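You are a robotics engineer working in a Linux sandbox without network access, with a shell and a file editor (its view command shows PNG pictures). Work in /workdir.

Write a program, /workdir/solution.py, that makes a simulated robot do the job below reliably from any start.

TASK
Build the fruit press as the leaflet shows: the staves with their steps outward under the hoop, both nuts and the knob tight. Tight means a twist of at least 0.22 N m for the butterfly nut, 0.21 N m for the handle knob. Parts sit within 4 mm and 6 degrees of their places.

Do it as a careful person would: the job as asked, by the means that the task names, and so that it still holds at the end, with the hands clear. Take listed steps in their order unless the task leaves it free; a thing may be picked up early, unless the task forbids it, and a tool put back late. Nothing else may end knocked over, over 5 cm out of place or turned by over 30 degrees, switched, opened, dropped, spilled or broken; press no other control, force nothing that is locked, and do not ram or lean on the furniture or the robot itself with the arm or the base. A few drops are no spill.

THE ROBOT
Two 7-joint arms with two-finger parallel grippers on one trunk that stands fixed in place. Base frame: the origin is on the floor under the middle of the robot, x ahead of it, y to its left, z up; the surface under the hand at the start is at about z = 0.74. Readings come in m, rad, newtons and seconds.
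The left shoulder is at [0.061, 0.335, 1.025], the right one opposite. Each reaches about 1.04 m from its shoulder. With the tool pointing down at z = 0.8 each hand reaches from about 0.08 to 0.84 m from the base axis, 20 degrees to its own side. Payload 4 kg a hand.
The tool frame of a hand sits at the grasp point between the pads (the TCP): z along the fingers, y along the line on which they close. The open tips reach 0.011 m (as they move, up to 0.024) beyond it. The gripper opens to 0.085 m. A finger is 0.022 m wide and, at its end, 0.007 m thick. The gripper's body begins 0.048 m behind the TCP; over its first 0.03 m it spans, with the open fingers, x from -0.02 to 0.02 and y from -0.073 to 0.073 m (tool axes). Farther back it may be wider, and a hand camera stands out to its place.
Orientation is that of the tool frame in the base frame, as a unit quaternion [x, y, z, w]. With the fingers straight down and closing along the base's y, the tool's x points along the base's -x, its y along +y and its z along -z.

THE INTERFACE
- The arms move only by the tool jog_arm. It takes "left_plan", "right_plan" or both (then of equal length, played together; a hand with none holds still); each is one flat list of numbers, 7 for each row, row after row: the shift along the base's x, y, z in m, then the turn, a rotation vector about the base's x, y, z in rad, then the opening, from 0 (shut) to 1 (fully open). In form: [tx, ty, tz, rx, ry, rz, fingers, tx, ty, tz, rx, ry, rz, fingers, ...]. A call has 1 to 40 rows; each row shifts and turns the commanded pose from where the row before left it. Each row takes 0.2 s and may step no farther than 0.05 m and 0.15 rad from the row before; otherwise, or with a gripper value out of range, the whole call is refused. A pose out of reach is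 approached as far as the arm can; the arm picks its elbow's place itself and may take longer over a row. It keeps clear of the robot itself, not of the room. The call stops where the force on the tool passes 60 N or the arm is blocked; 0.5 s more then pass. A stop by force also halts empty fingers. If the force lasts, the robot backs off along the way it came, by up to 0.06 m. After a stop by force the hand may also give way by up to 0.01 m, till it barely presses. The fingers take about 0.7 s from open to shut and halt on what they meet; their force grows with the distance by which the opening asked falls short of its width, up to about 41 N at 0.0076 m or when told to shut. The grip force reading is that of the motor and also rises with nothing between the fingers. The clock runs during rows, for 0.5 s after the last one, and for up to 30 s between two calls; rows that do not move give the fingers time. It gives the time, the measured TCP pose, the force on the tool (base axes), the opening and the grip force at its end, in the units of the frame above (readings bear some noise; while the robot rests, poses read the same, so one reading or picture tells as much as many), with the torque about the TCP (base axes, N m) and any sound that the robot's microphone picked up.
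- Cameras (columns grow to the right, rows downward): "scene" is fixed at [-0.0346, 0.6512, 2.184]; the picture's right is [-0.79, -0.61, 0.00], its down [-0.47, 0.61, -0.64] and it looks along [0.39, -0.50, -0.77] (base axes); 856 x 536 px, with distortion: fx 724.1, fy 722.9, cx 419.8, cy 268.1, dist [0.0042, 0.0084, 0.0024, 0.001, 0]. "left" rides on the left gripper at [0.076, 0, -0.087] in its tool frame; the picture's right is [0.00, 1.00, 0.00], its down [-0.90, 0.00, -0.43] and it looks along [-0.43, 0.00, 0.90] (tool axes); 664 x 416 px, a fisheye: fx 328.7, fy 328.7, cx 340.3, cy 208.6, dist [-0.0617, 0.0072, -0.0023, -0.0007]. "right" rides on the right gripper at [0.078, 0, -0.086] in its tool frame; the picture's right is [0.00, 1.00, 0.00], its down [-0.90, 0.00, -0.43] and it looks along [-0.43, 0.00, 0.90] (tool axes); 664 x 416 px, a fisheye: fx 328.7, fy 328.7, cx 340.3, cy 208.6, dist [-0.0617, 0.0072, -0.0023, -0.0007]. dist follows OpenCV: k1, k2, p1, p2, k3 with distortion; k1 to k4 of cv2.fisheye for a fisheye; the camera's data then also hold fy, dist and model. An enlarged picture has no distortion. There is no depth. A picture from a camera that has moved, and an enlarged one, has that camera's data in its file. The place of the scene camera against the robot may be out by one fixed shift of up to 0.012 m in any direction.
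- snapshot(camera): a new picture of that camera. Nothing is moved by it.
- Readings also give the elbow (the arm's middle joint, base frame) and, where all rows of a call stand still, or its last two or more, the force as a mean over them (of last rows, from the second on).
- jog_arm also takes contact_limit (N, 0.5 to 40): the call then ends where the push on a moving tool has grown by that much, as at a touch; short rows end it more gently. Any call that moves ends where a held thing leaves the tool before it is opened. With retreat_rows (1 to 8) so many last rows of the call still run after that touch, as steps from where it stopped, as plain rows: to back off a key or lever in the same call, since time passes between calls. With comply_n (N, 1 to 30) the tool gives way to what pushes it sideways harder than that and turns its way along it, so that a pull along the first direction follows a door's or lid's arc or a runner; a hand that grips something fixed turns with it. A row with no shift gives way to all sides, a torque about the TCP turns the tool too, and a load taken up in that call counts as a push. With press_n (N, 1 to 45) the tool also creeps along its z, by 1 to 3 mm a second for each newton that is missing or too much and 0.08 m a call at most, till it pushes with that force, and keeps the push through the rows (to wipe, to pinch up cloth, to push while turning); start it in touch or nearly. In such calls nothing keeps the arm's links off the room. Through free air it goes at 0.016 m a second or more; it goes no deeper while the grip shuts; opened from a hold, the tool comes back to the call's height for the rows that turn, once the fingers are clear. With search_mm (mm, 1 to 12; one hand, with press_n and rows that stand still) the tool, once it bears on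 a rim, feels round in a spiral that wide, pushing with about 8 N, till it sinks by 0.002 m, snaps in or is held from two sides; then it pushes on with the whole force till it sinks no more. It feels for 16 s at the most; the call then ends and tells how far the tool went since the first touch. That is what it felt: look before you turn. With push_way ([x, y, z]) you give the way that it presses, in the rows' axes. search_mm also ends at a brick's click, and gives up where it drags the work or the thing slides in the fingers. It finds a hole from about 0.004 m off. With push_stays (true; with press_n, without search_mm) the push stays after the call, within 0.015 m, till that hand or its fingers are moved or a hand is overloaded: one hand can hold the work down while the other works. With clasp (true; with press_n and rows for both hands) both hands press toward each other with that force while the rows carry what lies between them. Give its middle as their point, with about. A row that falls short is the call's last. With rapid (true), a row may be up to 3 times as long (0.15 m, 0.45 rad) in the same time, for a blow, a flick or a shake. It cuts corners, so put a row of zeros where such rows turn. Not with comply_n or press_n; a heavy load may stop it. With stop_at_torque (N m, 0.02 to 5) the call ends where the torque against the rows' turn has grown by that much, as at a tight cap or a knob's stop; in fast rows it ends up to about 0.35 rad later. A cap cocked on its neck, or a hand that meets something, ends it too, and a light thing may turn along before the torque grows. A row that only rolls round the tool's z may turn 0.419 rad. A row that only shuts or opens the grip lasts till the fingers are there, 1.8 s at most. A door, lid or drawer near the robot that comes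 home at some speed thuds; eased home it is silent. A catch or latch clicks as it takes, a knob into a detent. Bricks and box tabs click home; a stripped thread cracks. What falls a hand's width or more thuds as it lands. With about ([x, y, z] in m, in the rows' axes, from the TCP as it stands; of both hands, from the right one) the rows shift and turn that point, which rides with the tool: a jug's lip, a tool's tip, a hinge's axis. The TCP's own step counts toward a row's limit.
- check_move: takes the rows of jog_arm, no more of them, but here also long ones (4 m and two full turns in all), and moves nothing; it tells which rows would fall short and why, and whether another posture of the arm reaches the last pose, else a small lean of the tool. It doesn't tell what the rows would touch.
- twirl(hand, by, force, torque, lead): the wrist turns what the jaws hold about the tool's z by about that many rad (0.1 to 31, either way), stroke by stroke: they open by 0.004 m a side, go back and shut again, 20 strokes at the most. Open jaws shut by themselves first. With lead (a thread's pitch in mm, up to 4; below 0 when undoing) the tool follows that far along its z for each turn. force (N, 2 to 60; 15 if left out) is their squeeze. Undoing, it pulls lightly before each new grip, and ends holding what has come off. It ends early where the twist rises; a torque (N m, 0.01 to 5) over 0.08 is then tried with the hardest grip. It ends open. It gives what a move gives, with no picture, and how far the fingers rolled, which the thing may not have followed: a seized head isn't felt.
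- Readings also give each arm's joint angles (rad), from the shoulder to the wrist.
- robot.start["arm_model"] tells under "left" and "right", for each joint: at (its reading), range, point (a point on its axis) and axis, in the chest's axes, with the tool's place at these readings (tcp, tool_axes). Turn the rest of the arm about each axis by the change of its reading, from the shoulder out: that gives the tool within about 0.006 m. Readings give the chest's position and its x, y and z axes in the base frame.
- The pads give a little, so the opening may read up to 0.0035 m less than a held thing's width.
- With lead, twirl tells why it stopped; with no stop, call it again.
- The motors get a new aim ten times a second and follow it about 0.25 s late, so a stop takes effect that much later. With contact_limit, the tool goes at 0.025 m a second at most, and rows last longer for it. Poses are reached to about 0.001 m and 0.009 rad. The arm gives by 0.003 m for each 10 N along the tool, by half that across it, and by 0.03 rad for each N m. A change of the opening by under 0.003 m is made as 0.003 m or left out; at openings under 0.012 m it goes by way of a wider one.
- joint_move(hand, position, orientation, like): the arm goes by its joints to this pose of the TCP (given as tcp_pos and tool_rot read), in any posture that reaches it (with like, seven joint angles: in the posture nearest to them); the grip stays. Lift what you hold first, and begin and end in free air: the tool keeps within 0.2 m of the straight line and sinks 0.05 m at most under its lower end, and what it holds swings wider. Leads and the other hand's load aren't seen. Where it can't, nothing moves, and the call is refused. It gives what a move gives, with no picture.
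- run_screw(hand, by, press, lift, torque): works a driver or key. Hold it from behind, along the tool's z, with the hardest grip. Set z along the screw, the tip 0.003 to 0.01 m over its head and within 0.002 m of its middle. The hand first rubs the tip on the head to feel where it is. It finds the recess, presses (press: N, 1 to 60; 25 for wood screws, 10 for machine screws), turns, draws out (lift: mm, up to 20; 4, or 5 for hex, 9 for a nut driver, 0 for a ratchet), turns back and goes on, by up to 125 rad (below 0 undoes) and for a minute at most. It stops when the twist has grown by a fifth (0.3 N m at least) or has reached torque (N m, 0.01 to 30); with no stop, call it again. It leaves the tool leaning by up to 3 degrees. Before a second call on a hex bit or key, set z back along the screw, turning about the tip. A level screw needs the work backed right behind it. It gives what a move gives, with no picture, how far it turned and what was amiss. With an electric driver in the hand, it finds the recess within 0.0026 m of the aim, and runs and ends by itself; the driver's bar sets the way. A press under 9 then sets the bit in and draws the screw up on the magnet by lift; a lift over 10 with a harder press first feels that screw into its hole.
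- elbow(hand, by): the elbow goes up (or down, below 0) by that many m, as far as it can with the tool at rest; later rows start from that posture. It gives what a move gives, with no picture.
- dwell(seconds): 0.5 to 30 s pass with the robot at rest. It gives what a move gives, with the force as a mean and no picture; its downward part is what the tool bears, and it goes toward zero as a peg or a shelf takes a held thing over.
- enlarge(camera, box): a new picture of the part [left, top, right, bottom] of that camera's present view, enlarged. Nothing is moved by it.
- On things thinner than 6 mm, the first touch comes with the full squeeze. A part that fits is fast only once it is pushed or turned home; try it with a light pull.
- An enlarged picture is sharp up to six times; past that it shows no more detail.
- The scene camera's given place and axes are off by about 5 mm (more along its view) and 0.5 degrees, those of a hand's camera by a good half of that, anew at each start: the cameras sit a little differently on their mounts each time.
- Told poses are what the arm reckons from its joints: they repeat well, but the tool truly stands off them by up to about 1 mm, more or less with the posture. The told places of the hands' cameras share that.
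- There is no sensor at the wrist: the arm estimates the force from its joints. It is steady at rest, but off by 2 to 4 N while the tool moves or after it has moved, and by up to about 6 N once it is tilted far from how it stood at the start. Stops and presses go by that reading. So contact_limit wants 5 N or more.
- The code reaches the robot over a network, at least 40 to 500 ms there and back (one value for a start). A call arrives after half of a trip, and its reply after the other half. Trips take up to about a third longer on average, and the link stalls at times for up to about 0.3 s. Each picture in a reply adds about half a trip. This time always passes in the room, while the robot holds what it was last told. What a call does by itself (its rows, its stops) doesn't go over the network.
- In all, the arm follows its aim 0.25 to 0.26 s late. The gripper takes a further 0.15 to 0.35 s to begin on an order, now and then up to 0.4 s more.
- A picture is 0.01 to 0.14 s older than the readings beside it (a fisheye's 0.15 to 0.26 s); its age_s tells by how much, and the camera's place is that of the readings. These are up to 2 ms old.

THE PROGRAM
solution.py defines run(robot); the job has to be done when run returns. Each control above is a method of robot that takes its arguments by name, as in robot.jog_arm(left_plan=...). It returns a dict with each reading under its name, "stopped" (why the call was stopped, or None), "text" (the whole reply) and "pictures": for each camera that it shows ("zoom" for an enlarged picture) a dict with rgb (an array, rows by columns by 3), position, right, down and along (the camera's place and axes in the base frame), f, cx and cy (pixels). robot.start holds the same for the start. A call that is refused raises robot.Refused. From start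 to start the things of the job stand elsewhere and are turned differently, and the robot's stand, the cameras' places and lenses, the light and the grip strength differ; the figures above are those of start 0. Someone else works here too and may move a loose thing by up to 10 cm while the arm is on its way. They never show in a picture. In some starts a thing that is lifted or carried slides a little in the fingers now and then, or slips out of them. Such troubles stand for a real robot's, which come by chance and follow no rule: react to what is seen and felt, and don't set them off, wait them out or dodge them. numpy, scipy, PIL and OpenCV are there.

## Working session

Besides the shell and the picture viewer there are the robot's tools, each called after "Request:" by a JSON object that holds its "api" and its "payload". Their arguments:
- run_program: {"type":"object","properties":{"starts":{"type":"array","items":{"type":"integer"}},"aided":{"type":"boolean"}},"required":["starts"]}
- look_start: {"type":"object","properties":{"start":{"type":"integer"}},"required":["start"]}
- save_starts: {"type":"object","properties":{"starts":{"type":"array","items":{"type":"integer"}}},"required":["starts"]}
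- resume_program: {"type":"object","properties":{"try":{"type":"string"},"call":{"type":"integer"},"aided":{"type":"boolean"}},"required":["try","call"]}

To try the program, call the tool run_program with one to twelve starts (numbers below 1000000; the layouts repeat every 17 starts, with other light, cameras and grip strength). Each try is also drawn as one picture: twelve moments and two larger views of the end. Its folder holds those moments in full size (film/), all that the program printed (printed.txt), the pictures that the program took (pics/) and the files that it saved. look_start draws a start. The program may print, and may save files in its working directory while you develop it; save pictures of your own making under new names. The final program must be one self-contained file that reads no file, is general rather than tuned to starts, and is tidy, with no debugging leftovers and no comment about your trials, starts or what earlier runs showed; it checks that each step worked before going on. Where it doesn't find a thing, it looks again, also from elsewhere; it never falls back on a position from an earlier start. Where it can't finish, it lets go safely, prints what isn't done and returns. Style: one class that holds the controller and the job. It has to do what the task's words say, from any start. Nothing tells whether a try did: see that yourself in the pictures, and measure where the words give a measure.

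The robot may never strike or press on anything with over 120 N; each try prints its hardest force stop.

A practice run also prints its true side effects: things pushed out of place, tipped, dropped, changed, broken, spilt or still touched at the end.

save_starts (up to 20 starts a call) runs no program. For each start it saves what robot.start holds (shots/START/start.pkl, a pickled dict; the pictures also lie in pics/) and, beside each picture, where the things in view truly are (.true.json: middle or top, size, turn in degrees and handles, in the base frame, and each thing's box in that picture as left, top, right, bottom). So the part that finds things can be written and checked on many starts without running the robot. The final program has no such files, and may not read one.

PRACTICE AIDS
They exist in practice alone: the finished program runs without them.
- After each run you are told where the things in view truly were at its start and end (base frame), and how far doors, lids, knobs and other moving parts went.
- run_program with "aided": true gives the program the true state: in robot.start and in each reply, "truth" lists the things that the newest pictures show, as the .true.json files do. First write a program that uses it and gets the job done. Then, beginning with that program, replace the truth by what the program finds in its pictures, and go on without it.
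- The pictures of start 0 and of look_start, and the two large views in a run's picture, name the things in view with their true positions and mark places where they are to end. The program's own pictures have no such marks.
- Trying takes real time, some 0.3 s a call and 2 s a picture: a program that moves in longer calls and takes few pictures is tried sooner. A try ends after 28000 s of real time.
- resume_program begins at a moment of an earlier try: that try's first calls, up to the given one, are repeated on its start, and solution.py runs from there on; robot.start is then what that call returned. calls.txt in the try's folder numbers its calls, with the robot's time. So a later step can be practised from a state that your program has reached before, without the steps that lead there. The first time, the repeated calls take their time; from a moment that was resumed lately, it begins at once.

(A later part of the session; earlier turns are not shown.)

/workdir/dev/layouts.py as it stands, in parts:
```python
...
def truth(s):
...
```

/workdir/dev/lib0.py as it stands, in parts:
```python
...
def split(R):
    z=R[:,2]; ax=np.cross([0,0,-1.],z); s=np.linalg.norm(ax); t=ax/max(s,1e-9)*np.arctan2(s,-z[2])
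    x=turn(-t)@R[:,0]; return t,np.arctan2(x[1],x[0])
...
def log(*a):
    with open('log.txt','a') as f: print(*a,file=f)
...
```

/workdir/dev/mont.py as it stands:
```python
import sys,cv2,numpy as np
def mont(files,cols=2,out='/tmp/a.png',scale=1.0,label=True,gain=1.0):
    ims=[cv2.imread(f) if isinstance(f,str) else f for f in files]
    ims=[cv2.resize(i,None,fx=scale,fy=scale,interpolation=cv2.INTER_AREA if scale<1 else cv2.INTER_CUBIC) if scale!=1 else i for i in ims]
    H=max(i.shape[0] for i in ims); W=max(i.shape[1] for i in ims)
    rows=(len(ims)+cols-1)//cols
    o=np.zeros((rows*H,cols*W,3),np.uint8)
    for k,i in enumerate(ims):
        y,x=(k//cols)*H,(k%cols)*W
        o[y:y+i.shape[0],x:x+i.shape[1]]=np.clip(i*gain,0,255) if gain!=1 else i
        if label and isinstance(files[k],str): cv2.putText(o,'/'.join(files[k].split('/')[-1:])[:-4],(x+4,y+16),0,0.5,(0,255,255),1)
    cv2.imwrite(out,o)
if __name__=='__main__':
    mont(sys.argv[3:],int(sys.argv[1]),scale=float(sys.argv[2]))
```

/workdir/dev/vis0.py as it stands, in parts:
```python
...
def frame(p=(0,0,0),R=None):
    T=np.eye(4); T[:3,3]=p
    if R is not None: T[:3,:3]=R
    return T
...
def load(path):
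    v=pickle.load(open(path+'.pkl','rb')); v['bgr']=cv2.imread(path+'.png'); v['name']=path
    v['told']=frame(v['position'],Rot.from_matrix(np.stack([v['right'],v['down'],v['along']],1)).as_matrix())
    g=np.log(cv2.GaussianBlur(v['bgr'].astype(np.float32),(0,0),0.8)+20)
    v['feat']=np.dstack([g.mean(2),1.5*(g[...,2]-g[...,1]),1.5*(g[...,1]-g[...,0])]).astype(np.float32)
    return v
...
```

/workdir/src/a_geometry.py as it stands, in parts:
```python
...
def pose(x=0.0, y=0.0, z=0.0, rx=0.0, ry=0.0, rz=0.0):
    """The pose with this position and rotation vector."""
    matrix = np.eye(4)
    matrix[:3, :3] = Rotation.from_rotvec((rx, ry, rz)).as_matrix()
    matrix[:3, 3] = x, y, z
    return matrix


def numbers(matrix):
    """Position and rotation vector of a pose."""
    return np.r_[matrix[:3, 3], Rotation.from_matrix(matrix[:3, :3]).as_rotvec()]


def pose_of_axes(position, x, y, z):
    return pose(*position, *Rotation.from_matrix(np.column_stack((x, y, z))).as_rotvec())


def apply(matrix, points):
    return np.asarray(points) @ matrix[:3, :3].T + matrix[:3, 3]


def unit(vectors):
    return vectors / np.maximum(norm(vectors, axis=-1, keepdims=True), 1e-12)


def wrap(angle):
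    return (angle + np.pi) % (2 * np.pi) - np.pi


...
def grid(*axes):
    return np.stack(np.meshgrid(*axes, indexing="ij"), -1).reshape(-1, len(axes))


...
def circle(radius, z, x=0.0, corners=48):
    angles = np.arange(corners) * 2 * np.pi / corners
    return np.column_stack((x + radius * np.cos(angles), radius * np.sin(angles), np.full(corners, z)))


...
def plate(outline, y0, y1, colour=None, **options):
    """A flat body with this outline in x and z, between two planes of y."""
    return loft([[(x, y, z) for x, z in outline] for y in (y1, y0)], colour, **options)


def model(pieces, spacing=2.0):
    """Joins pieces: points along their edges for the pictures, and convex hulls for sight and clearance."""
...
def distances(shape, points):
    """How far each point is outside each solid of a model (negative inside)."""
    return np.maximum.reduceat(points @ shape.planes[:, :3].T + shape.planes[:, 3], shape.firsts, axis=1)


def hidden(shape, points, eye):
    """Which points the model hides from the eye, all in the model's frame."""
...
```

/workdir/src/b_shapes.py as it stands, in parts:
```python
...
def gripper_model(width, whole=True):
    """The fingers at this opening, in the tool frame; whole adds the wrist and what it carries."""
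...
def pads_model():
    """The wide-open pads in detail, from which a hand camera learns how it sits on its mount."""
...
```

View /tmp/a.png

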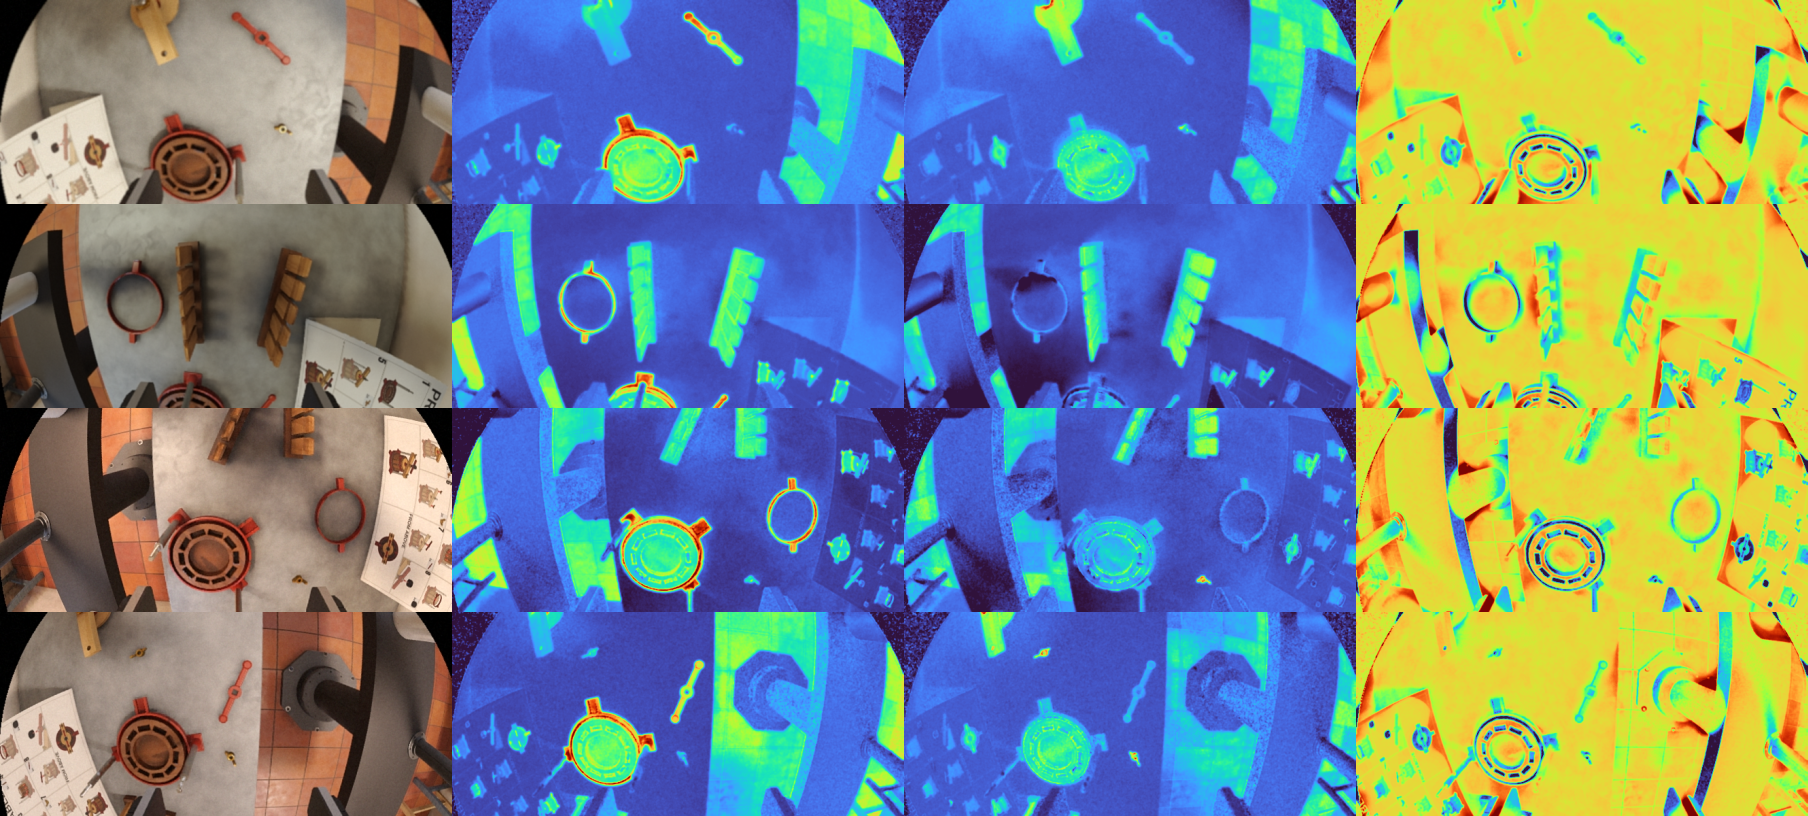

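```bash
cd /workdir && cat > src/c_pictures.py <<'EOF'
# ---------------------------------------------------------------- pictures

def make_view(picture, mount, width):
    """A picture with its camera's true pose and the features in which edges and colours are sought."""
    told = pose_of_axes(picture["position"], picture["right"], picture["down"], picture["along"])
    tool = told @ inv(NOMINAL_MOUNT)
    red, green, blue = cv2.split(np.log(cv2.GaussianBlur(picture["rgb"].astype(np.float32), (0, 0), 0.8) + 20))
    return Record(tool=tool, camera=tool @ mount, width=width, f=picture["f"], centre=(picture["cx"], picture["cy"]),
                  fisheye=picture["dist"][:4] if picture.get("model") == "fisheye" else None,
                  features=np.dstack(((red + green + blue) / 3, 1.5 * (red - green), 1.5 * (green - blue))))


def project(view, points):
    """Pixels of points that are given in the base frame."""
    local = apply(inv(view.camera), points)
    if view.fisheye is None:
        scale = 1 / np.maximum(local[:, 2], 1e-4)
    else:
        radius = np.maximum(np.hypot(local[:, 0], local[:, 1]), 1e-9)
        angle = np.arctan2(radius, local[:, 2])
        scale = angle * np.polyval([*view.fisheye[::-1], 1], np.minimum(angle, 1.3) ** 2) / radius
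    return local[:, :2] * scale[:, None] * view.f + view.centre


def in_picture(view, pixels):
    inside = ((pixels > 4) & (pixels < np.array(view.features.shape[1::-1]) - 5)).all(1)
    return inside if view.fisheye is None else inside & (norm(pixels - view.centre, axis=1) < 0.94 * view.f)


def visible_edges(view, bodies, blockers):
    """Points and tangents of those edges of the bodies that the camera sees. A body is a model and its pose."""
    eye = view.camera[:3, 3]
    points, tangents = [], []
    for shape, place in bodies:
        facing = np.einsum("ijk,ik->ij", shape.normals, unit(apply(inv(place), eye) - shape.points))
        seen = np.where(shape.smooth, facing.prod(1) < 0, facing.max(1) > 0.02)
        points.append(apply(place, shape.points[seen]))
        tangents.append(shape.tangents[seen] @ place[:3, :3].T)
    points, tangents = np.vstack(points), np.vstack(tangents)
    keep = in_picture(view, project(view, points)) & (norm(np.cross(tangents, unit(points - eye)), axis=1) > 0.25)
    for shape, place in bodies + blockers:
        keep[keep] = ~hidden(shape, apply(inv(place), points[keep]), apply(inv(place), eye))
    return points[keep], tangents[keep]


def edge_strengths(view, points, tangents, frame, span):
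    """The picture's contrast within span pixels across each edge, and how the edge shifts as the frame moves."""
    pixels = project(view, points)
    along = unit(project(view, points + 1e-4 * tangents) - pixels)
    across = along[:, ::-1] * (-1, 1)
    axes = frame[:3, :3].T
    motions = [*axes, *(np.cross(axis, points - frame[:3, 3]) for axis in axes)]
    shifts = np.column_stack([((project(view, points + 1e-5 * motion) - pixels) * across).sum(1) / 1e-5
                              for motion in motions])
    line = pixels[:, None] + np.arange(-span - 1, span + 2)[:, None] * across[:, None]
    values = sum(cv2.remap(view.features, (line + side * along[:, None]).astype(np.float32), None, cv2.INTER_LINEAR,
                           borderMode=cv2.BORDER_REPLICATE) for side in (-2, 0, 2)) / 3
    return norm(values[:, 2:] - values[:, :-2], axis=2), shifts


def ridges(strengths):
    """The strengths with all but their clear local maxima set to zero."""
    inner = strengths[:, 1:-1]
    return np.pad(inner * ((inner >= strengths[:, :-2]) & (inner > strengths[:, 2:]) & (inner > 0.03)), ((0, 0), (1, 1)))


def vote(strengths, shifts, limits):
    """The motion, within the limits, that brings most edges onto contrast."""
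    span = strengths.shape[1] // 2
    travel = limits * np.percentile(np.abs(shifts), 80, axis=0)
    step = max(1.5, travel.max() / 15)
    counts = (travel / step).astype(int) * (travel >= np.sort(travel)[-3])
    motions = grid(*(np.linspace(-limit, limit, 2 * count + 1) * (count > 0) for limit, count in zip(limits, counts)))
    some = np.unique(np.linspace(0, len(shifts) - 1, 500).astype(int))
    reward = np.minimum(ridges(strengths[some]) / 0.15, 1)
    reward = np.max([np.roll(reward, k, 1) * np.exp(-0.5 * (k / step) ** 2) for k in range(-6, 7)], axis=0)
    columns = (motions.astype(np.float32) @ shifts[some].T.astype(np.float32) + span + 0.5).astype(np.int32)
    total = reward[np.arange(len(some)), np.clip(columns, 0, 2 * span)].mean(1)
    return motions[np.argmax(total - 0.01 * ((motions / limits) ** 2).sum(1))]


def nearest_edges(strengths):
    """Offset, in pixels, and weight of the most likely edge on each line."""
    span = strengths.shape[1] // 2
    offsets = np.arange(-span, span + 1)
    peaks = ridges(strengths)
    best = np.clip(np.argmax(np.sqrt(peaks) * np.exp(-1.4 * (offsets / span) ** 2), axis=1), 1, 2 * span - 1)
    rows = np.arange(len(best))
    before, top, after = (strengths[rows, best + k] for k in (-1, 0, 1))
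    fraction = np.clip(0.5 * (before - after) / np.minimum(before - 2 * top + after, -1e-9), -0.5, 0.5)
    return offsets[best] + fraction, np.minimum(peaks[rows, best] / 0.15, 1)


def fit_edges(views, bodies, blockers, frame, limits):
    """Moves bodies as one, by about the limits along and round the frame's axes at most, to match the views.

    Returns that motion, in the base frame, and the share of the visible edges that the pictures bear out.
    """
    limits = np.array(limits, float)
    motion = np.zeros(6)
    for stage, span in enumerate((None, 6, 4, 3, 3)):
        if stage < 2:
            begun = frame @ pose(*motion) @ inv(frame)
            moved = [(shape, begun @ place) for shape, place in bodies]
            sights = [(view, *visible_edges(view, moved, blockers(view))) for view in views]
            sights = [sight for sight in sights if len(sight[1]) > 20]
            if not sights:
                return np.eye(4), 0.0
        if span is None:
            span = int(min(110, 8 + max(np.abs(edge_strengths(*sight, frame, 1)[1] * limits).sum(1).max()
                                        for sight in sights)))
        now = frame @ pose(*motion)
        since = now @ inv(frame) @ inv(begun)
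        found = [edge_strengths(view, apply(since, points), tangents, now, span) for view, points, tangents in sights]
        strengths, shifts = (np.vstack(part) for part in zip(*found))
        if stage == 0:
            motion = vote(strengths, shifts, limits)
            continue
        offsets, weights = nearest_edges(strengths)
        prior, step = (8 / limits) ** 2, np.zeros(6)
        for _ in range(6):
            trust = weights / (1 + ((offsets - shifts @ step) / max(0.7, span / 4)) ** 2) ** 1.5
            step = np.linalg.solve(shifts.T @ (shifts * trust[:, None]) + np.diag(prior),
                                   shifts.T @ (trust * offsets) - prior * motion)
        motion = numbers(pose(*motion) @ pose(*step))
    agreed = (weights > 0) & (np.abs(offsets - shifts @ step) < 1.2)
    return frame @ pose(*motion) @ inv(frame), agreed.mean()


# ---------------------------------------------------------------- maps of the table

TABLE = 0.74
CELL = 2 * MM
MAP_X, MAP_Y = np.arange(0.2, 1.0, CELL), np.arange(-0.72, 0.64, CELL)
LEVELS = (4 * MM, 10 * MM, 50 * MM)


def outline_mask(view, bodies, margin):
    """The pixels that the bodies cover, widened by a margin."""
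    mask = np.zeros(view.features.shape[:2], np.uint8)
    for shape, place in bodies:
        for solid in shape.solids:
            corners = solid.corners
            if len(corners) <= 12:
                corners = np.vstack([(corners[:, None] * share + corners * (1 - share)).reshape(-1, 3)
                                     for share in (0, 0.25, 0.5)])
            pixels = project(view, apply(place, corners))
            cv2.fillConvexPoly(mask, cv2.convexHull(pixels.round().astype(np.int32)), 1)
    return cv2.dilate(mask, np.ones((2 * margin + 1, 2 * margin + 1), np.uint8)) > 0


def add_maps(view):
    """Gives a wide view its colour pictures, and the pixel and weight of every map cell at each level."""
    shape = len(MAP_X), len(MAP_Y)
    view.cells, view.weights = [], []
    for level in LEVELS:
        points = grid(MAP_X, MAP_Y, [TABLE + level])
        pixels = project(view, points)
        view.cells.append(pixels.reshape(*shape, 2).astype(np.float32))
        weights = in_picture(view, pixels) * (0.3 / norm(points - view.camera[:3, 3], axis=1)) ** 4
        view.weights.append(weights.reshape(shape).astype(np.float32))
    view.fingers = outline_mask(view, [(gripper_model(view.width, False), view.tool)], 10)
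    on_table = (view.weights[0] > 0) & (np.abs(MAP_X - 0.6) < 0.15)[:, None] & (np.abs(MAP_Y) < 0.55)
    columns, rows = view.cells[0][on_table].astype(int).T
    grey = np.median(view.features[rows, columns][~view.fingers[rows, columns]], axis=0)
    luma, redness, yellowness = cv2.split(view.features - grey)
    luma = luma - cv2.medianBlur(np.clip(luma * 40 + 128, 0, 255).astype(np.uint8), 61) / np.float32(40) + 3.2
    warm = np.clip((redness + yellowness - 0.25) / 0.5, 0, 1)
    view.colours = {"red": np.clip((redness - 0.25) / 0.4, 0, 1), "wood": np.clip((yellowness - 0.2) / 0.3, 0, 1),
                    "brass": np.clip((yellowness - 0.4 * redness - 0.1) / 0.3, 0, 1), "warm": warm,
                    "black": np.clip((-luma - 0.1) / 0.35, 0, 1) * (1 - warm), "paper": np.clip(luma / 0.15, -1, 1)}
    return view


def colour_maps(views, colour, known):
    """At each level, how strongly the views show this colour at each cell; known bodies are left out."""
    total, weight = np.zeros((2, len(LEVELS), len(MAP_X), len(MAP_Y)), np.float32)
    for view in views:
        clear = (~(view.fingers | outline_mask(view, known, 3))).astype(np.float32)
        for k, cells in enumerate(view.cells):
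            both = cv2.remap(np.dstack((view.colours[colour] * clear, clear)), cells, None, cv2.INTER_LINEAR)
            total[k] += both[..., 0] * view.weights[k]
            weight[k] += both[..., 1] * view.weights[k]
    return total / (weight + 0.02)


def stencil(bodies):
    """At each level, square pictures that are positive inside the bodies' coloured solids and negative round them."""
    reach = max(norm(apply(place, shape.points)[:, :2], axis=1).max() for shape, place in bodies)
    steps = np.arange(-int(reach / CELL) - 7, int(reach / CELL) + 8) * CELL
    gap = np.full((len(LEVELS), len(steps), len(steps)), 1.0)
    for k, (shape, place) in itertools.product(range(len(LEVELS)), bodies):
        coloured = [solid.colour is not None for solid in shape.solids]
        gaps = distances(shape, apply(inv(place), grid(steps, steps, [LEVELS[k]])))[:, coloured].min(1)
        gap[k] = np.minimum(gap[k], gaps.reshape(gap[k].shape))
    inside = (gap < 0) & (gap > -8 * MM)
    outside = (gap > 4 * MM) & (gap < 12 * MM) & inside.any((1, 2), keepdims=True)
    return (inside / inside.sum() - outside / outside.sum()).astype(np.float32)


def best_matches(maps, stencils, yaws, allowed, count):
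    """The best few (score, pose) of stencils on maps, at least 2 cm apart."""
    middle = (stencils.shape[1] - 1) / 2
    best, best_yaw = np.full(allowed.shape, -1, np.float32), np.zeros(allowed.shape)
    for yaw in yaws:
        turn = cv2.getRotationMatrix2D((middle, middle), yaw / DEG, 1)
        score = sum(cv2.filter2D(level, -1, cv2.warpAffine(kernel, turn, kernel.shape), borderType=cv2.BORDER_CONSTANT)
                    for level, kernel in zip(maps, stencils) if kernel.any())
        best_yaw[score > best] = yaw
        best = np.maximum(best, score)
    best[~allowed] = -1
    matches = []
    for _ in range(count):
        row, column = np.unravel_index(best.argmax(), best.shape)
        matches.append((float(best[row, column]), pose(MAP_X[row], MAP_Y[column], TABLE, rz=best_yaw[row, column])))
        cv2.circle(best, (int(column), int(row)), 10, -1, -1)
    return matches


EOF
cat > dev/off.py <<'EOF'
import sys,pickle,time,glob
exec(''.join(open(f).read() for f in sorted(glob.glob('/workdir/src/[a-c]_*.py'))))
from mont import mont
from layouts import truth
def pic(path):
    p=pickle.load(open(path+'.pkl','rb')); p['rgb']=cv2.imread(path+'.png')[:,:,::-1]; return p
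def view_of(path,mount=NOMINAL_MOUNT):
    p=pic(path); v=make_view(p,mount,p.get('width',FULL_WIDTH)); v.rgb=p['rgb']; return v
def draw(v,sets,scale=1):
    im=cv2.resize(np.ascontiguousarray(v.rgb[:,:,::-1]),None,fx=scale,fy=scale)
    for (b,bl),col in zip(sets,[(0,255,0),(255,255,0),(255,0,255)]*9):
        for u in project(v,visible_edges(v,b,bl)[0]): cv2.circle(im,tuple(np.round(((u+.5)*scale-.5)*16).astype(int)),10,col,-1,cv2.LINE_AA,4)
    return im
PADS=pads_model()
def calib(d):
    mount=NOMINAL_MOUNT
    for names,lim in((('f',),(.007,.007,.007,.008,.008,.008)),(('f','fa','fb'),(.002,.002,.002,.01,.01,.01))):
        vs=[view_of(d+n,mount) for n in names]
        for v in vs: v.camera=mount
        m,sc=fit_edges(vs,[(PADS,np.eye(4))],lambda v:[],mount,lim); mount=inv(m)@mount
    return mount,sc
EOF
cat > dev/t1.py <<'EOF'
exec(open('off.py').read())
FULL=[(SHAPES['rack'],np.eye(4))]+[(SHAPES['stave'],pose(k*.036,0,.005)) for k in range(-2,3)]
out=[]
for s in map(int,sys.argv[1:]):
    d=f'../runs/008_start{s}/'; t0=time.time(); M={}
    for h in 'lr': M[h],sc=calib(d+h); print(h,np.round(numbers(inv(NOMINAL_MOUNT)@M[h])*1000,1),round(sc,2),end=' ')
    vs=[add_maps(view_of(d+h+k,M[h])) for h in 'lr' for k in '012']
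    warm=colour_maps(vs,'warm',[])[0]; prof=warm[:,np.abs(MAP_Y)<.5].mean(1); st=prof[:-6]-prof[6:]; edge=MAP_X[3+np.argmax(st[:140])]
    print('\nstart',s,'edge',round(edge,3),round(st[:140].max(),2),'t',round(time.time()-t0,1))
    known=[]; tr=truth(s)
    for kind,col,yaws in [('leaflet','paper',np.arange(-24,25,3)),('basin','red',np.arange(0,360,6)),('beam','wood',np.arange(0,180,5)),('rack','wood',np.arange(0,180,5)),('rack','wood',np.arange(0,180,5)),('hoop','red',np.arange(0,180,6)),('handle','red',np.arange(0,180,6)),('nut','brass',np.arange(0,180,10)),('nut','brass',np.arange(0,180,10)),('knob','black',[0])]:
        t0=time.time(); B=FULL if kind=='rack' else [(SHAPES[kind],np.eye(4))]
        S=stencil([(model([box(0,14,-210,210,0,6,'paper')]),np.eye(4))] if kind=='leaflet' else B)
        ms=best_matches(colour_maps(vs,col,known),S,np.array(yaws)*DEG,(MAP_X>edge+(.2 if kind=='leaflet' else .01))[:,None]&(MAP_Y<9),3); t1=time.time()
        res=[]
        for sc,T in ms:
            r=SHAPES[kind].radius
            m,es=fit_edges(vs,[(a,T@b) for a,b in B],lambda v:known+[(gripper_model(v.width,False),v.tool)],T,(.006,.006,.002,.004,.004,min(.3,.01/r)))
            res.append((sc,es,m@T))
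        sc,es,T=res[0]; known+=[(a,T@b) for a,b in B]; n=numbers(T)
        c=apply(T,SHAPES[kind].middle); q=min(tr,key=lambda t:np.hypot(*(np.array(t['centre'][:2])-c[:2])))
        print(f'  {kind:8s}',' '.join(f'{a:.2f}/{b:.2f}' for a,b,_ in res),np.round(n[:3],3),'err',np.round((c[:2]-q['centre'][:2])*1e3,1),round(((n[5]/DEG-q['yaw']+90)%180-90) if kind!='basin' else wrap(n[5]-q['yaw']*DEG)/DEG,1),'t',round(t1-t0,1),round(time.time()-t1,1))
    out+=[draw(vs[k],[(known,[(gripper_model(FULL_WIDTH,False),vs[k].tool)])]) for k in(1,2,5)]
mont(out,3,scale=.9)
EOF
cd dev && python3 t1.py 0 9 13
```

```text
l [-1.4 -1.4  0.3  0.5  4.5  2.9] 0.99 r [-1.3  3.5 -2.4 -0.4 -3.1  2.1] 0.96 
start 0 edge 0.376 0.55 t 1.1
  leaflet  0.81/0.65 0.72/0.35 0.71/0.46 [ 0.856 -0.117  0.74 ] err [ 246.1 -108.7] -64.5 t 0.2 0.2
  basin    0.50/0.67 0.37/0.23 0.37/0.34 [ 0.683 -0.163  0.738] err [-0.7 -0. ] 0.6 t 1.4 0.4
  beam     0.58/0.83 0.39/0.52 0.38/0.26 [ 0.738 -0.488  0.74 ] err [ 0.5 -1.2] 0.2 t 1.2 0.3
  rack     0.49/0.71 0.42/0.46 0.41/0.52 [0.641 0.127 0.74 ] err [-1.7  1.1] 0.2 t 1.0 0.4
  rack     0.40/0.68 0.33/0.32 0.31/0.23 [0.731 0.065 0.74 ] err [-1.1  0.6] 0.1 t 1.0 0.3
  hoop     0.71/0.65 0.23/0.20 0.22/0.22 [0.489 0.077 0.739] err [-1.5  0.5] -0.2 t 0.6 0.2
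  handle   0.87/0.71 0.74/0.55 0.69/0.57 [ 0.547 -0.417  0.739] err [ 0.4 -1.1] 0.1 t 0.7 0.2
  nut      0.83/0.64 0.73/0.67 0.46/0.46 [ 0.605 -0.574  0.74 ] err [ 1.2 -0.9] -0.6 t 0.4 0.2
  nut      0.73/0.67 0.46/0.46 0.45/0.52 [ 0.503 -0.246  0.74 ] err [ 0.2 -0.6] -0.6 t 0.4 0.2
  knob     0.88/0.91 0.37/0.29 0.31/0.38 [ 0.467 -0.581  0.74 ] err [-136.5   -8. ] -48.0 t 0.1 0.2
l [ 0.7 -1.4 -0.5 -2.   0.1 -2.2] 0.98 r [ 1.8  1.6 -2.8 -1.8  1.3  2.7] 0.99 
start 9 edge 0.278 0.46 t 1.0
  leaflet  0.92/0.49 0.80/0.39 0.79/0.40 [0.753 0.007 0.74 ] err [182.5  33.5] -58.3 t 0.2 0.2
  basin    0.40/0.68 0.31/0.35 0.28/0.32 [ 0.503 -0.015  0.738] err [-1.1 -0.7] 0.4 t 1.4 0.6
  beam     0.66/0.80 0.43/0.49 0.39/0.50 [ 0.729 -0.324  0.74 ] err [ 1.3 -1.9] 0.3 t 1.2 0.3
  rack     0.46/0.39 0.38/0.32 0.37/0.33 [0.695 0.251 0.74 ] err [ 8.8 -3.3] -0.1 t 1.0 0.3
  rack     0.32/0.64 0.27/0.50 0.26/0.52 [0.528 0.265 0.74 ] err [-1.6 -0.2] 0.2 t 1.0 0.4
  hoop     0.70/0.64 0.21/0.26 0.20/0.20 [0.411 0.251 0.74 ] err [-1.8 -0.7] 0.2 t 0.6 0.4
  handle   0.83/0.64 0.50/0.38 0.49/0.38 [ 0.666 -0.023  0.737] err [ 0.6 -1.5] 0.3 t 0.7 0.4
  nut      0.78/0.66 0.77/0.62 0.20/0.28 [ 0.482 -0.256  0.74 ] err [ 0.8 -1. ] -0.4 t 0.4 0.2
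  nut      0.77/0.62 0.20/0.28 0.16/0.35 [ 0.447 -0.198  0.74 ] err [ 0.1 -1.4] -2.8 t 0.4 0.2
  knob     0.81/0.59 0.32/0.35 0.28/0.36 [ 0.329 -0.102  0.74 ] err [-118.    94.8] -34.9 t 0.1 0.2
l [ 0.2  1.4 -1.4 -3.4 -0.3 -0.3] 0.99 r [-2.8 -0.1 -1.5 -3.2 -3.1  1.7] 0.98 
start 13 edge 0.424 0.63 t 1.0
  leaflet  0.69/0.55 0.61/0.42 0.60/0.35 [0.84  0.065 0.74 ] err [187.2 -96.6] -80.8 t 0.2 0.2
  basin    0.54/0.85 0.38/0.40 0.38/0.42 [0.654 0.017 0.738] err [0.3 0.3] -0.5 t 1.4 0.6
  beam     0.59/0.85 0.44/0.30 0.42/0.33 [ 0.78  -0.318  0.74 ] err [ 1.  -1.1] 0.2 t 1.2 0.3
  rack     0.52/0.47 0.45/0.40 0.44/0.40 [0.676 0.28  0.74 ] err [ 7.3 -6.3] -3.7 t 1.0 0.3
  rack     0.39/0.84 0.35/0.36 0.29/0.31 [0.751 0.247 0.739] err [0.6 0.6] -0.4 t 1.0 0.4
  hoop     0.72/0.76 0.23/0.27 0.21/0.14 [0.524 0.304 0.74 ] err [0.4 0.6] -0.4 t 0.6 0.4
  handle   0.85/0.80 0.49/0.48 0.48/0.48 [ 0.477 -0.103  0.739] err [0.5 0.5] 0.0 t 0.7 0.4
  nut      0.87/0.69 0.83/0.64 0.26/0.32 [ 0.664 -0.194  0.74 ] err [ 0.4 -0.8] 0.4 t 0.4 0.2
  nut      0.83/0.64 0.26/0.32 0.19/0.49 [0.485 0.035 0.74 ] err [0.4 0.8] -1.2 t 0.4 0.2
  knob     0.86/0.73 0.33/0.55 0.22/0.29 [ 0.658 -0.438  0.74 ] err [-120.8 -120.8] 76.9 t 0.1 0.2
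```

```bash
cd /workdir/dev && python3 - <<'EOF'
s=open('t1.py').read()
s=s.replace("(.006,.006,.002,.004,.004,min(.3,.01/r))","(.01,.06,.002,.004,.004,.04) if kind=='leaflet' else (min(.014,r/3),min(.014,r/3),.002,.004,.004,min(.3,.012/r))").replace("sc,es,T=res[0]","sc,es,T=max(res,key=lambda r:r[0]+r[1])")
s=s.replace("        print(f'  {kind","        if kind in('rack','leaflet') or sc+es<1.2 or (kind!='knob' and norm(c[:2]-q['centre'][:2])>.003): print(f'  {kind").replace("for k in(1,2,5)","for k in(1,2)").replace("mont(out,3,scale=.9)","mont(out[:8],4,scale=.7)")
open('t1.py','w').write(s)
EOF
python3 t1.py 0 9 13 4 1 10 12 14 | cut -c1-110
```

```text
l [-1.4 -1.4  0.3  0.5  4.5  2.9] 0.99 r [-1.3  3.5 -2.4 -0.4 -3.1  2.1] 0.96 
start 0 edge 0.376 0.55 t 1.3
  leaflet  0.81/0.66 0.72/0.66 0.71/0.66 [ 0.856 -0.117  0.74 ] err [ 246.3 -108.6] -64.6 t 0.3 0.2
  basin    0.50/0.67 0.37/0.24 0.37/0.41 [ 0.683 -0.163  0.738] err [-0.7 -0. ] 0.5 t 1.8 0.6
  rack     0.49/0.71 0.42/0.71 0.41/0.61 [0.641 0.127 0.74 ] err [-1.8  1.2] 0.1 t 1.2 0.5
  rack     0.40/0.67 0.33/0.28 0.31/0.29 [0.731 0.065 0.74 ] err [-1.1  0.7] 0.1 t 1.3 0.4
l [ 0.7 -1.4 -0.5 -2.   0.1 -2.2] 0.98 r [ 1.8  1.6 -2.8 -1.8  1.3  2.7] 0.99 
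start 9 edge 0.278 0.46 t 1.1
  leaflet  0.92/0.49 0.80/0.48 0.79/0.49 [0.753 0.007 0.74 ] err [182.8  33.1] -58.2 t 0.3 0.2
  basin    0.40/0.68 0.31/0.36 0.28/0.37 [ 0.503 -0.015  0.738] err [-1.1 -0.7] 0.4 t 1.6 0.7
  rack     0.46/0.73 0.38/0.57 0.37/0.43 [0.685 0.254 0.74 ] err [-1.2 -0.4] -0.3 t 1.2 0.4
  rack     0.32/0.64 0.27/0.50 0.26/0.53 [0.529 0.265 0.74 ] err [-1.5 -0. ] 0.3 t 1.2 0.4
l [ 0.2  1.4 -1.4 -3.4 -0.3 -0.3] 0.99 r [-2.8 -0.1 -1.5 -3.2 -3.1  1.7] 0.98 
start 13 edge 0.424 0.63 t 1.0
  leaflet  0.69/0.55 0.61/0.55 0.60/0.55 [0.84  0.066 0.74 ] err [187.2 -96.3] -80.9 t 0.2 0.2
  rack     0.52/0.75 0.45/0.58 0.44/0.58 [0.67  0.287 0.739] err [0.9 0.8] 0.3 t 1.0 0.3
  rack     0.38/0.85 0.34/0.47 0.29/0.35 [0.751 0.247 0.739] err [0.6 0.6] -0.5 t 0.9 0.4
l [-3.4  3.8 -1.9 -1.3 -2.4 -3.9] 0.96 r [-0.6 -1.1 -0.3 -0.8 -8.1  0. ] 0.99 
start 4 edge 0.326 0.47 t 0.9
  leaflet  0.89/0.73 0.77/0.74 0.76/0.59 [0.816 0.12  0.74 ] err [ 166.2 -120.2] 51.7 t 0.2 0.2
  rack     0.57/0.82 0.51/0.65 0.47/0.81 [0.7   0.297 0.739] err [0.4 0.3] 0.7 t 0.9 0.3
  rack     0.32/0.76 0.27/0.59 0.27/0.76 [0.562 0.339 0.739] err [-0.4  0.1] 0.2 t 0.9 0.3
l [-0.1 -1.8  2.2 -2.8  1.1 -1.5] 0.91 r [ 1.  -2.9 -4.  -0.9  2.   3.8] 0.97 
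start 1 edge 0.376 0.53 t 0.9
  leaflet  0.65/0.41 0.57/0.33 0.56/0.41 [ 0.833 -0.088  0.74 ] err [ 158.8 -121. ] 70.2 t 0.2 0.2
  basin    0.52/0.60 0.42/0.41 0.40/0.40 [ 0.681 -0.121  0.739] err [1.4 0.1] -0.1 t 1.4 0.6
  rack     0.49/0.59 0.42/0.58 0.37/0.51 [0.743 0.106 0.739] err [1.8 2.2] 1.6 t 1.0 0.4
  rack     0.42/0.58 0.34/0.52 0.34/0.48 [0.619 0.107 0.739] err [0.1 2.1] 0.6 t 1.0 0.5
l [ 2.1 -1.7 -1.5  0.7 -0.2 -3.2] 0.94 r [0.4 1.3 0.5 2.3 0.5 4. ] 0.99 
start 10 edge 0.376 0.55 t 1.0
  leaflet  0.85/0.65 0.75/0.65 0.74/0.66 [0.846 0.088 0.74 ] err [ 256.5 -139.6] -76.6 t 0.2 0.2
  rack     0.40/0.68 0.36/0.81 0.34/0.48 [0.714 0.275 0.74 ] err [0.3 0.6] 0.0 t 1.0 0.4
  rack     0.40/0.68 0.34/0.48 0.32/0.59 [0.575 0.301 0.74 ] err [-0.4  0.2] -0.3 t 1.1 0.3
l [-1.2 -1.8  2.9 -3.3  3.1  2.7] 0.93 r [ 1.6 -1.5  1.  -1.5 -0.1  1.6] 0.99 
start 12 edge 0.324 0.44 t 1.0
  leaflet  0.82/0.44 0.72/0.45 0.71/0.43 [0.781 0.031 0.74 ] err [246.4  14.6] 0.6 t 0.2 0.2
  basin    0.48/0.69 0.35/0.36 0.35/0.41 [0.627 0.037 0.737] err [-1.5 -0.4] -0.9 t 1.4 0.7
  rack     0.52/0.64 0.45/0.54 0.41/0.63 [0.65  0.347 0.74 ] err [-2.5  0.2] 0.3 t 1.0 0.3
  rack     0.36/0.63 0.31/0.58 0.30/0.55 [0.574 0.305 0.739] err [-2.8 -0.5] 0.2 t 1.0 0.4
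  hoop     0.65/0.62 0.24/0.19 0.23/0.16 [0.419 0.339 0.739] err [-3.3  0.2] -0.2 t 0.6 0.2
l [-0.2 -0.3  5.6  0.1 -0.7 -4. ] 0.99 r [ 0.9 -2.3 -3.1  2.4 -1.3  2.6] 0.99 
start 14 edge 0.326 0.44 t 0.9
  leaflet  0.88/0.60 0.77/0.61 0.75/0.61 [0.822 0.05  0.74 ] err [202.5  43.2] -11.8 t 0.2 0.2
  basin    0.34/0.82 0.27/0.36 0.24/0.45 [ 0.435 -0.083  0.739] err [0.8 0.6] -0.1 t 1.4 0.6
  rack     0.38/0.79 0.32/0.73 0.31/0.79 [0.595 0.212 0.74 ] err [-0.4 -0.1] -0.2 t 0.9 0.4
  rack     0.32/0.73 0.29/0.73 0.27/0.55 [0.488 0.192 0.74 ] err [ 0.1 -0. ] -0.2 t 0.9 0.4
```

View /tmp/a.png

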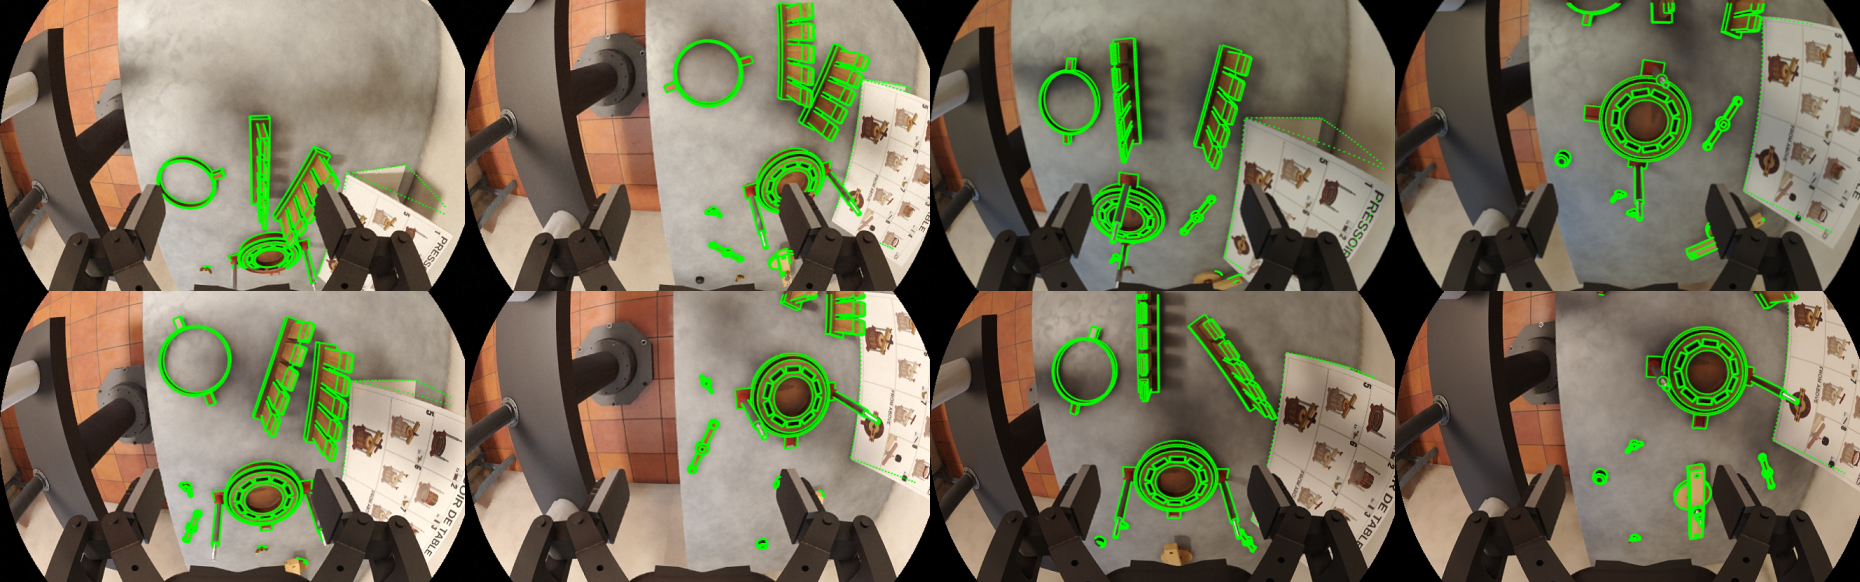

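```bash
cd /workdir/dev && cat > t2.py <<'EOF'
exec(open('off.py').read())
D={}
for s,c in((9,(0.753,0.007,3)),(12,(.781,.031,4)),(4,(.816,.12,-1)),(14,(.822,.05,-1))):
    d=f'../runs/008_start{s}/'; M={h:calib(d+h)[0] for h in 'lr'}; D[s]=([view_of(d+h+k,M[h]) for h in 'lr' for k in '012'],c)
for w in(208,214):
  for ang in(55,58,60,62,65):
    sh=model([plate([(0,0),(170,0),(300*np.cos(ang*DEG),300*np.sin(ang*DEG))],-w,w,'paper')],5)
    print(w,ang,[round(fit_edges(vs,[(sh,pose(c[0],c[1],.74,rz=c[2]*DEG))],lambda v:[(gripper_model(v.width,False),v.tool)],pose(c[0],c[1],.74),(.01,.03,.002,.004,.004,.05))[1],2) for vs,c in D.values()])
EOF
python3 t2.py | sed 's/np.float64//g'
```

```text
208 55 [(0.53), (0.48), (0.68), (0.61)]
208 58 [(0.51), (0.52), (0.67), (0.69)]
208 60 [(0.55), (0.59), (0.64), (0.76)]
208 62 [(0.59), (0.57), (0.71), (0.7)]
208 65 [(0.58), (0.53), (0.7), (0.67)]
214 55 [(0.47), (0.5), (0.73), (0.59)]
214 58 [(0.51), (0.53), (0.68), (0.63)]
214 60 [(0.58), (0.58), (0.75), (0.63)]
214 62 [(0.51), (0.61), (0.73), (0.65)]
214 65 [(0.56), (0.54), (0.71), (0.64)]
```

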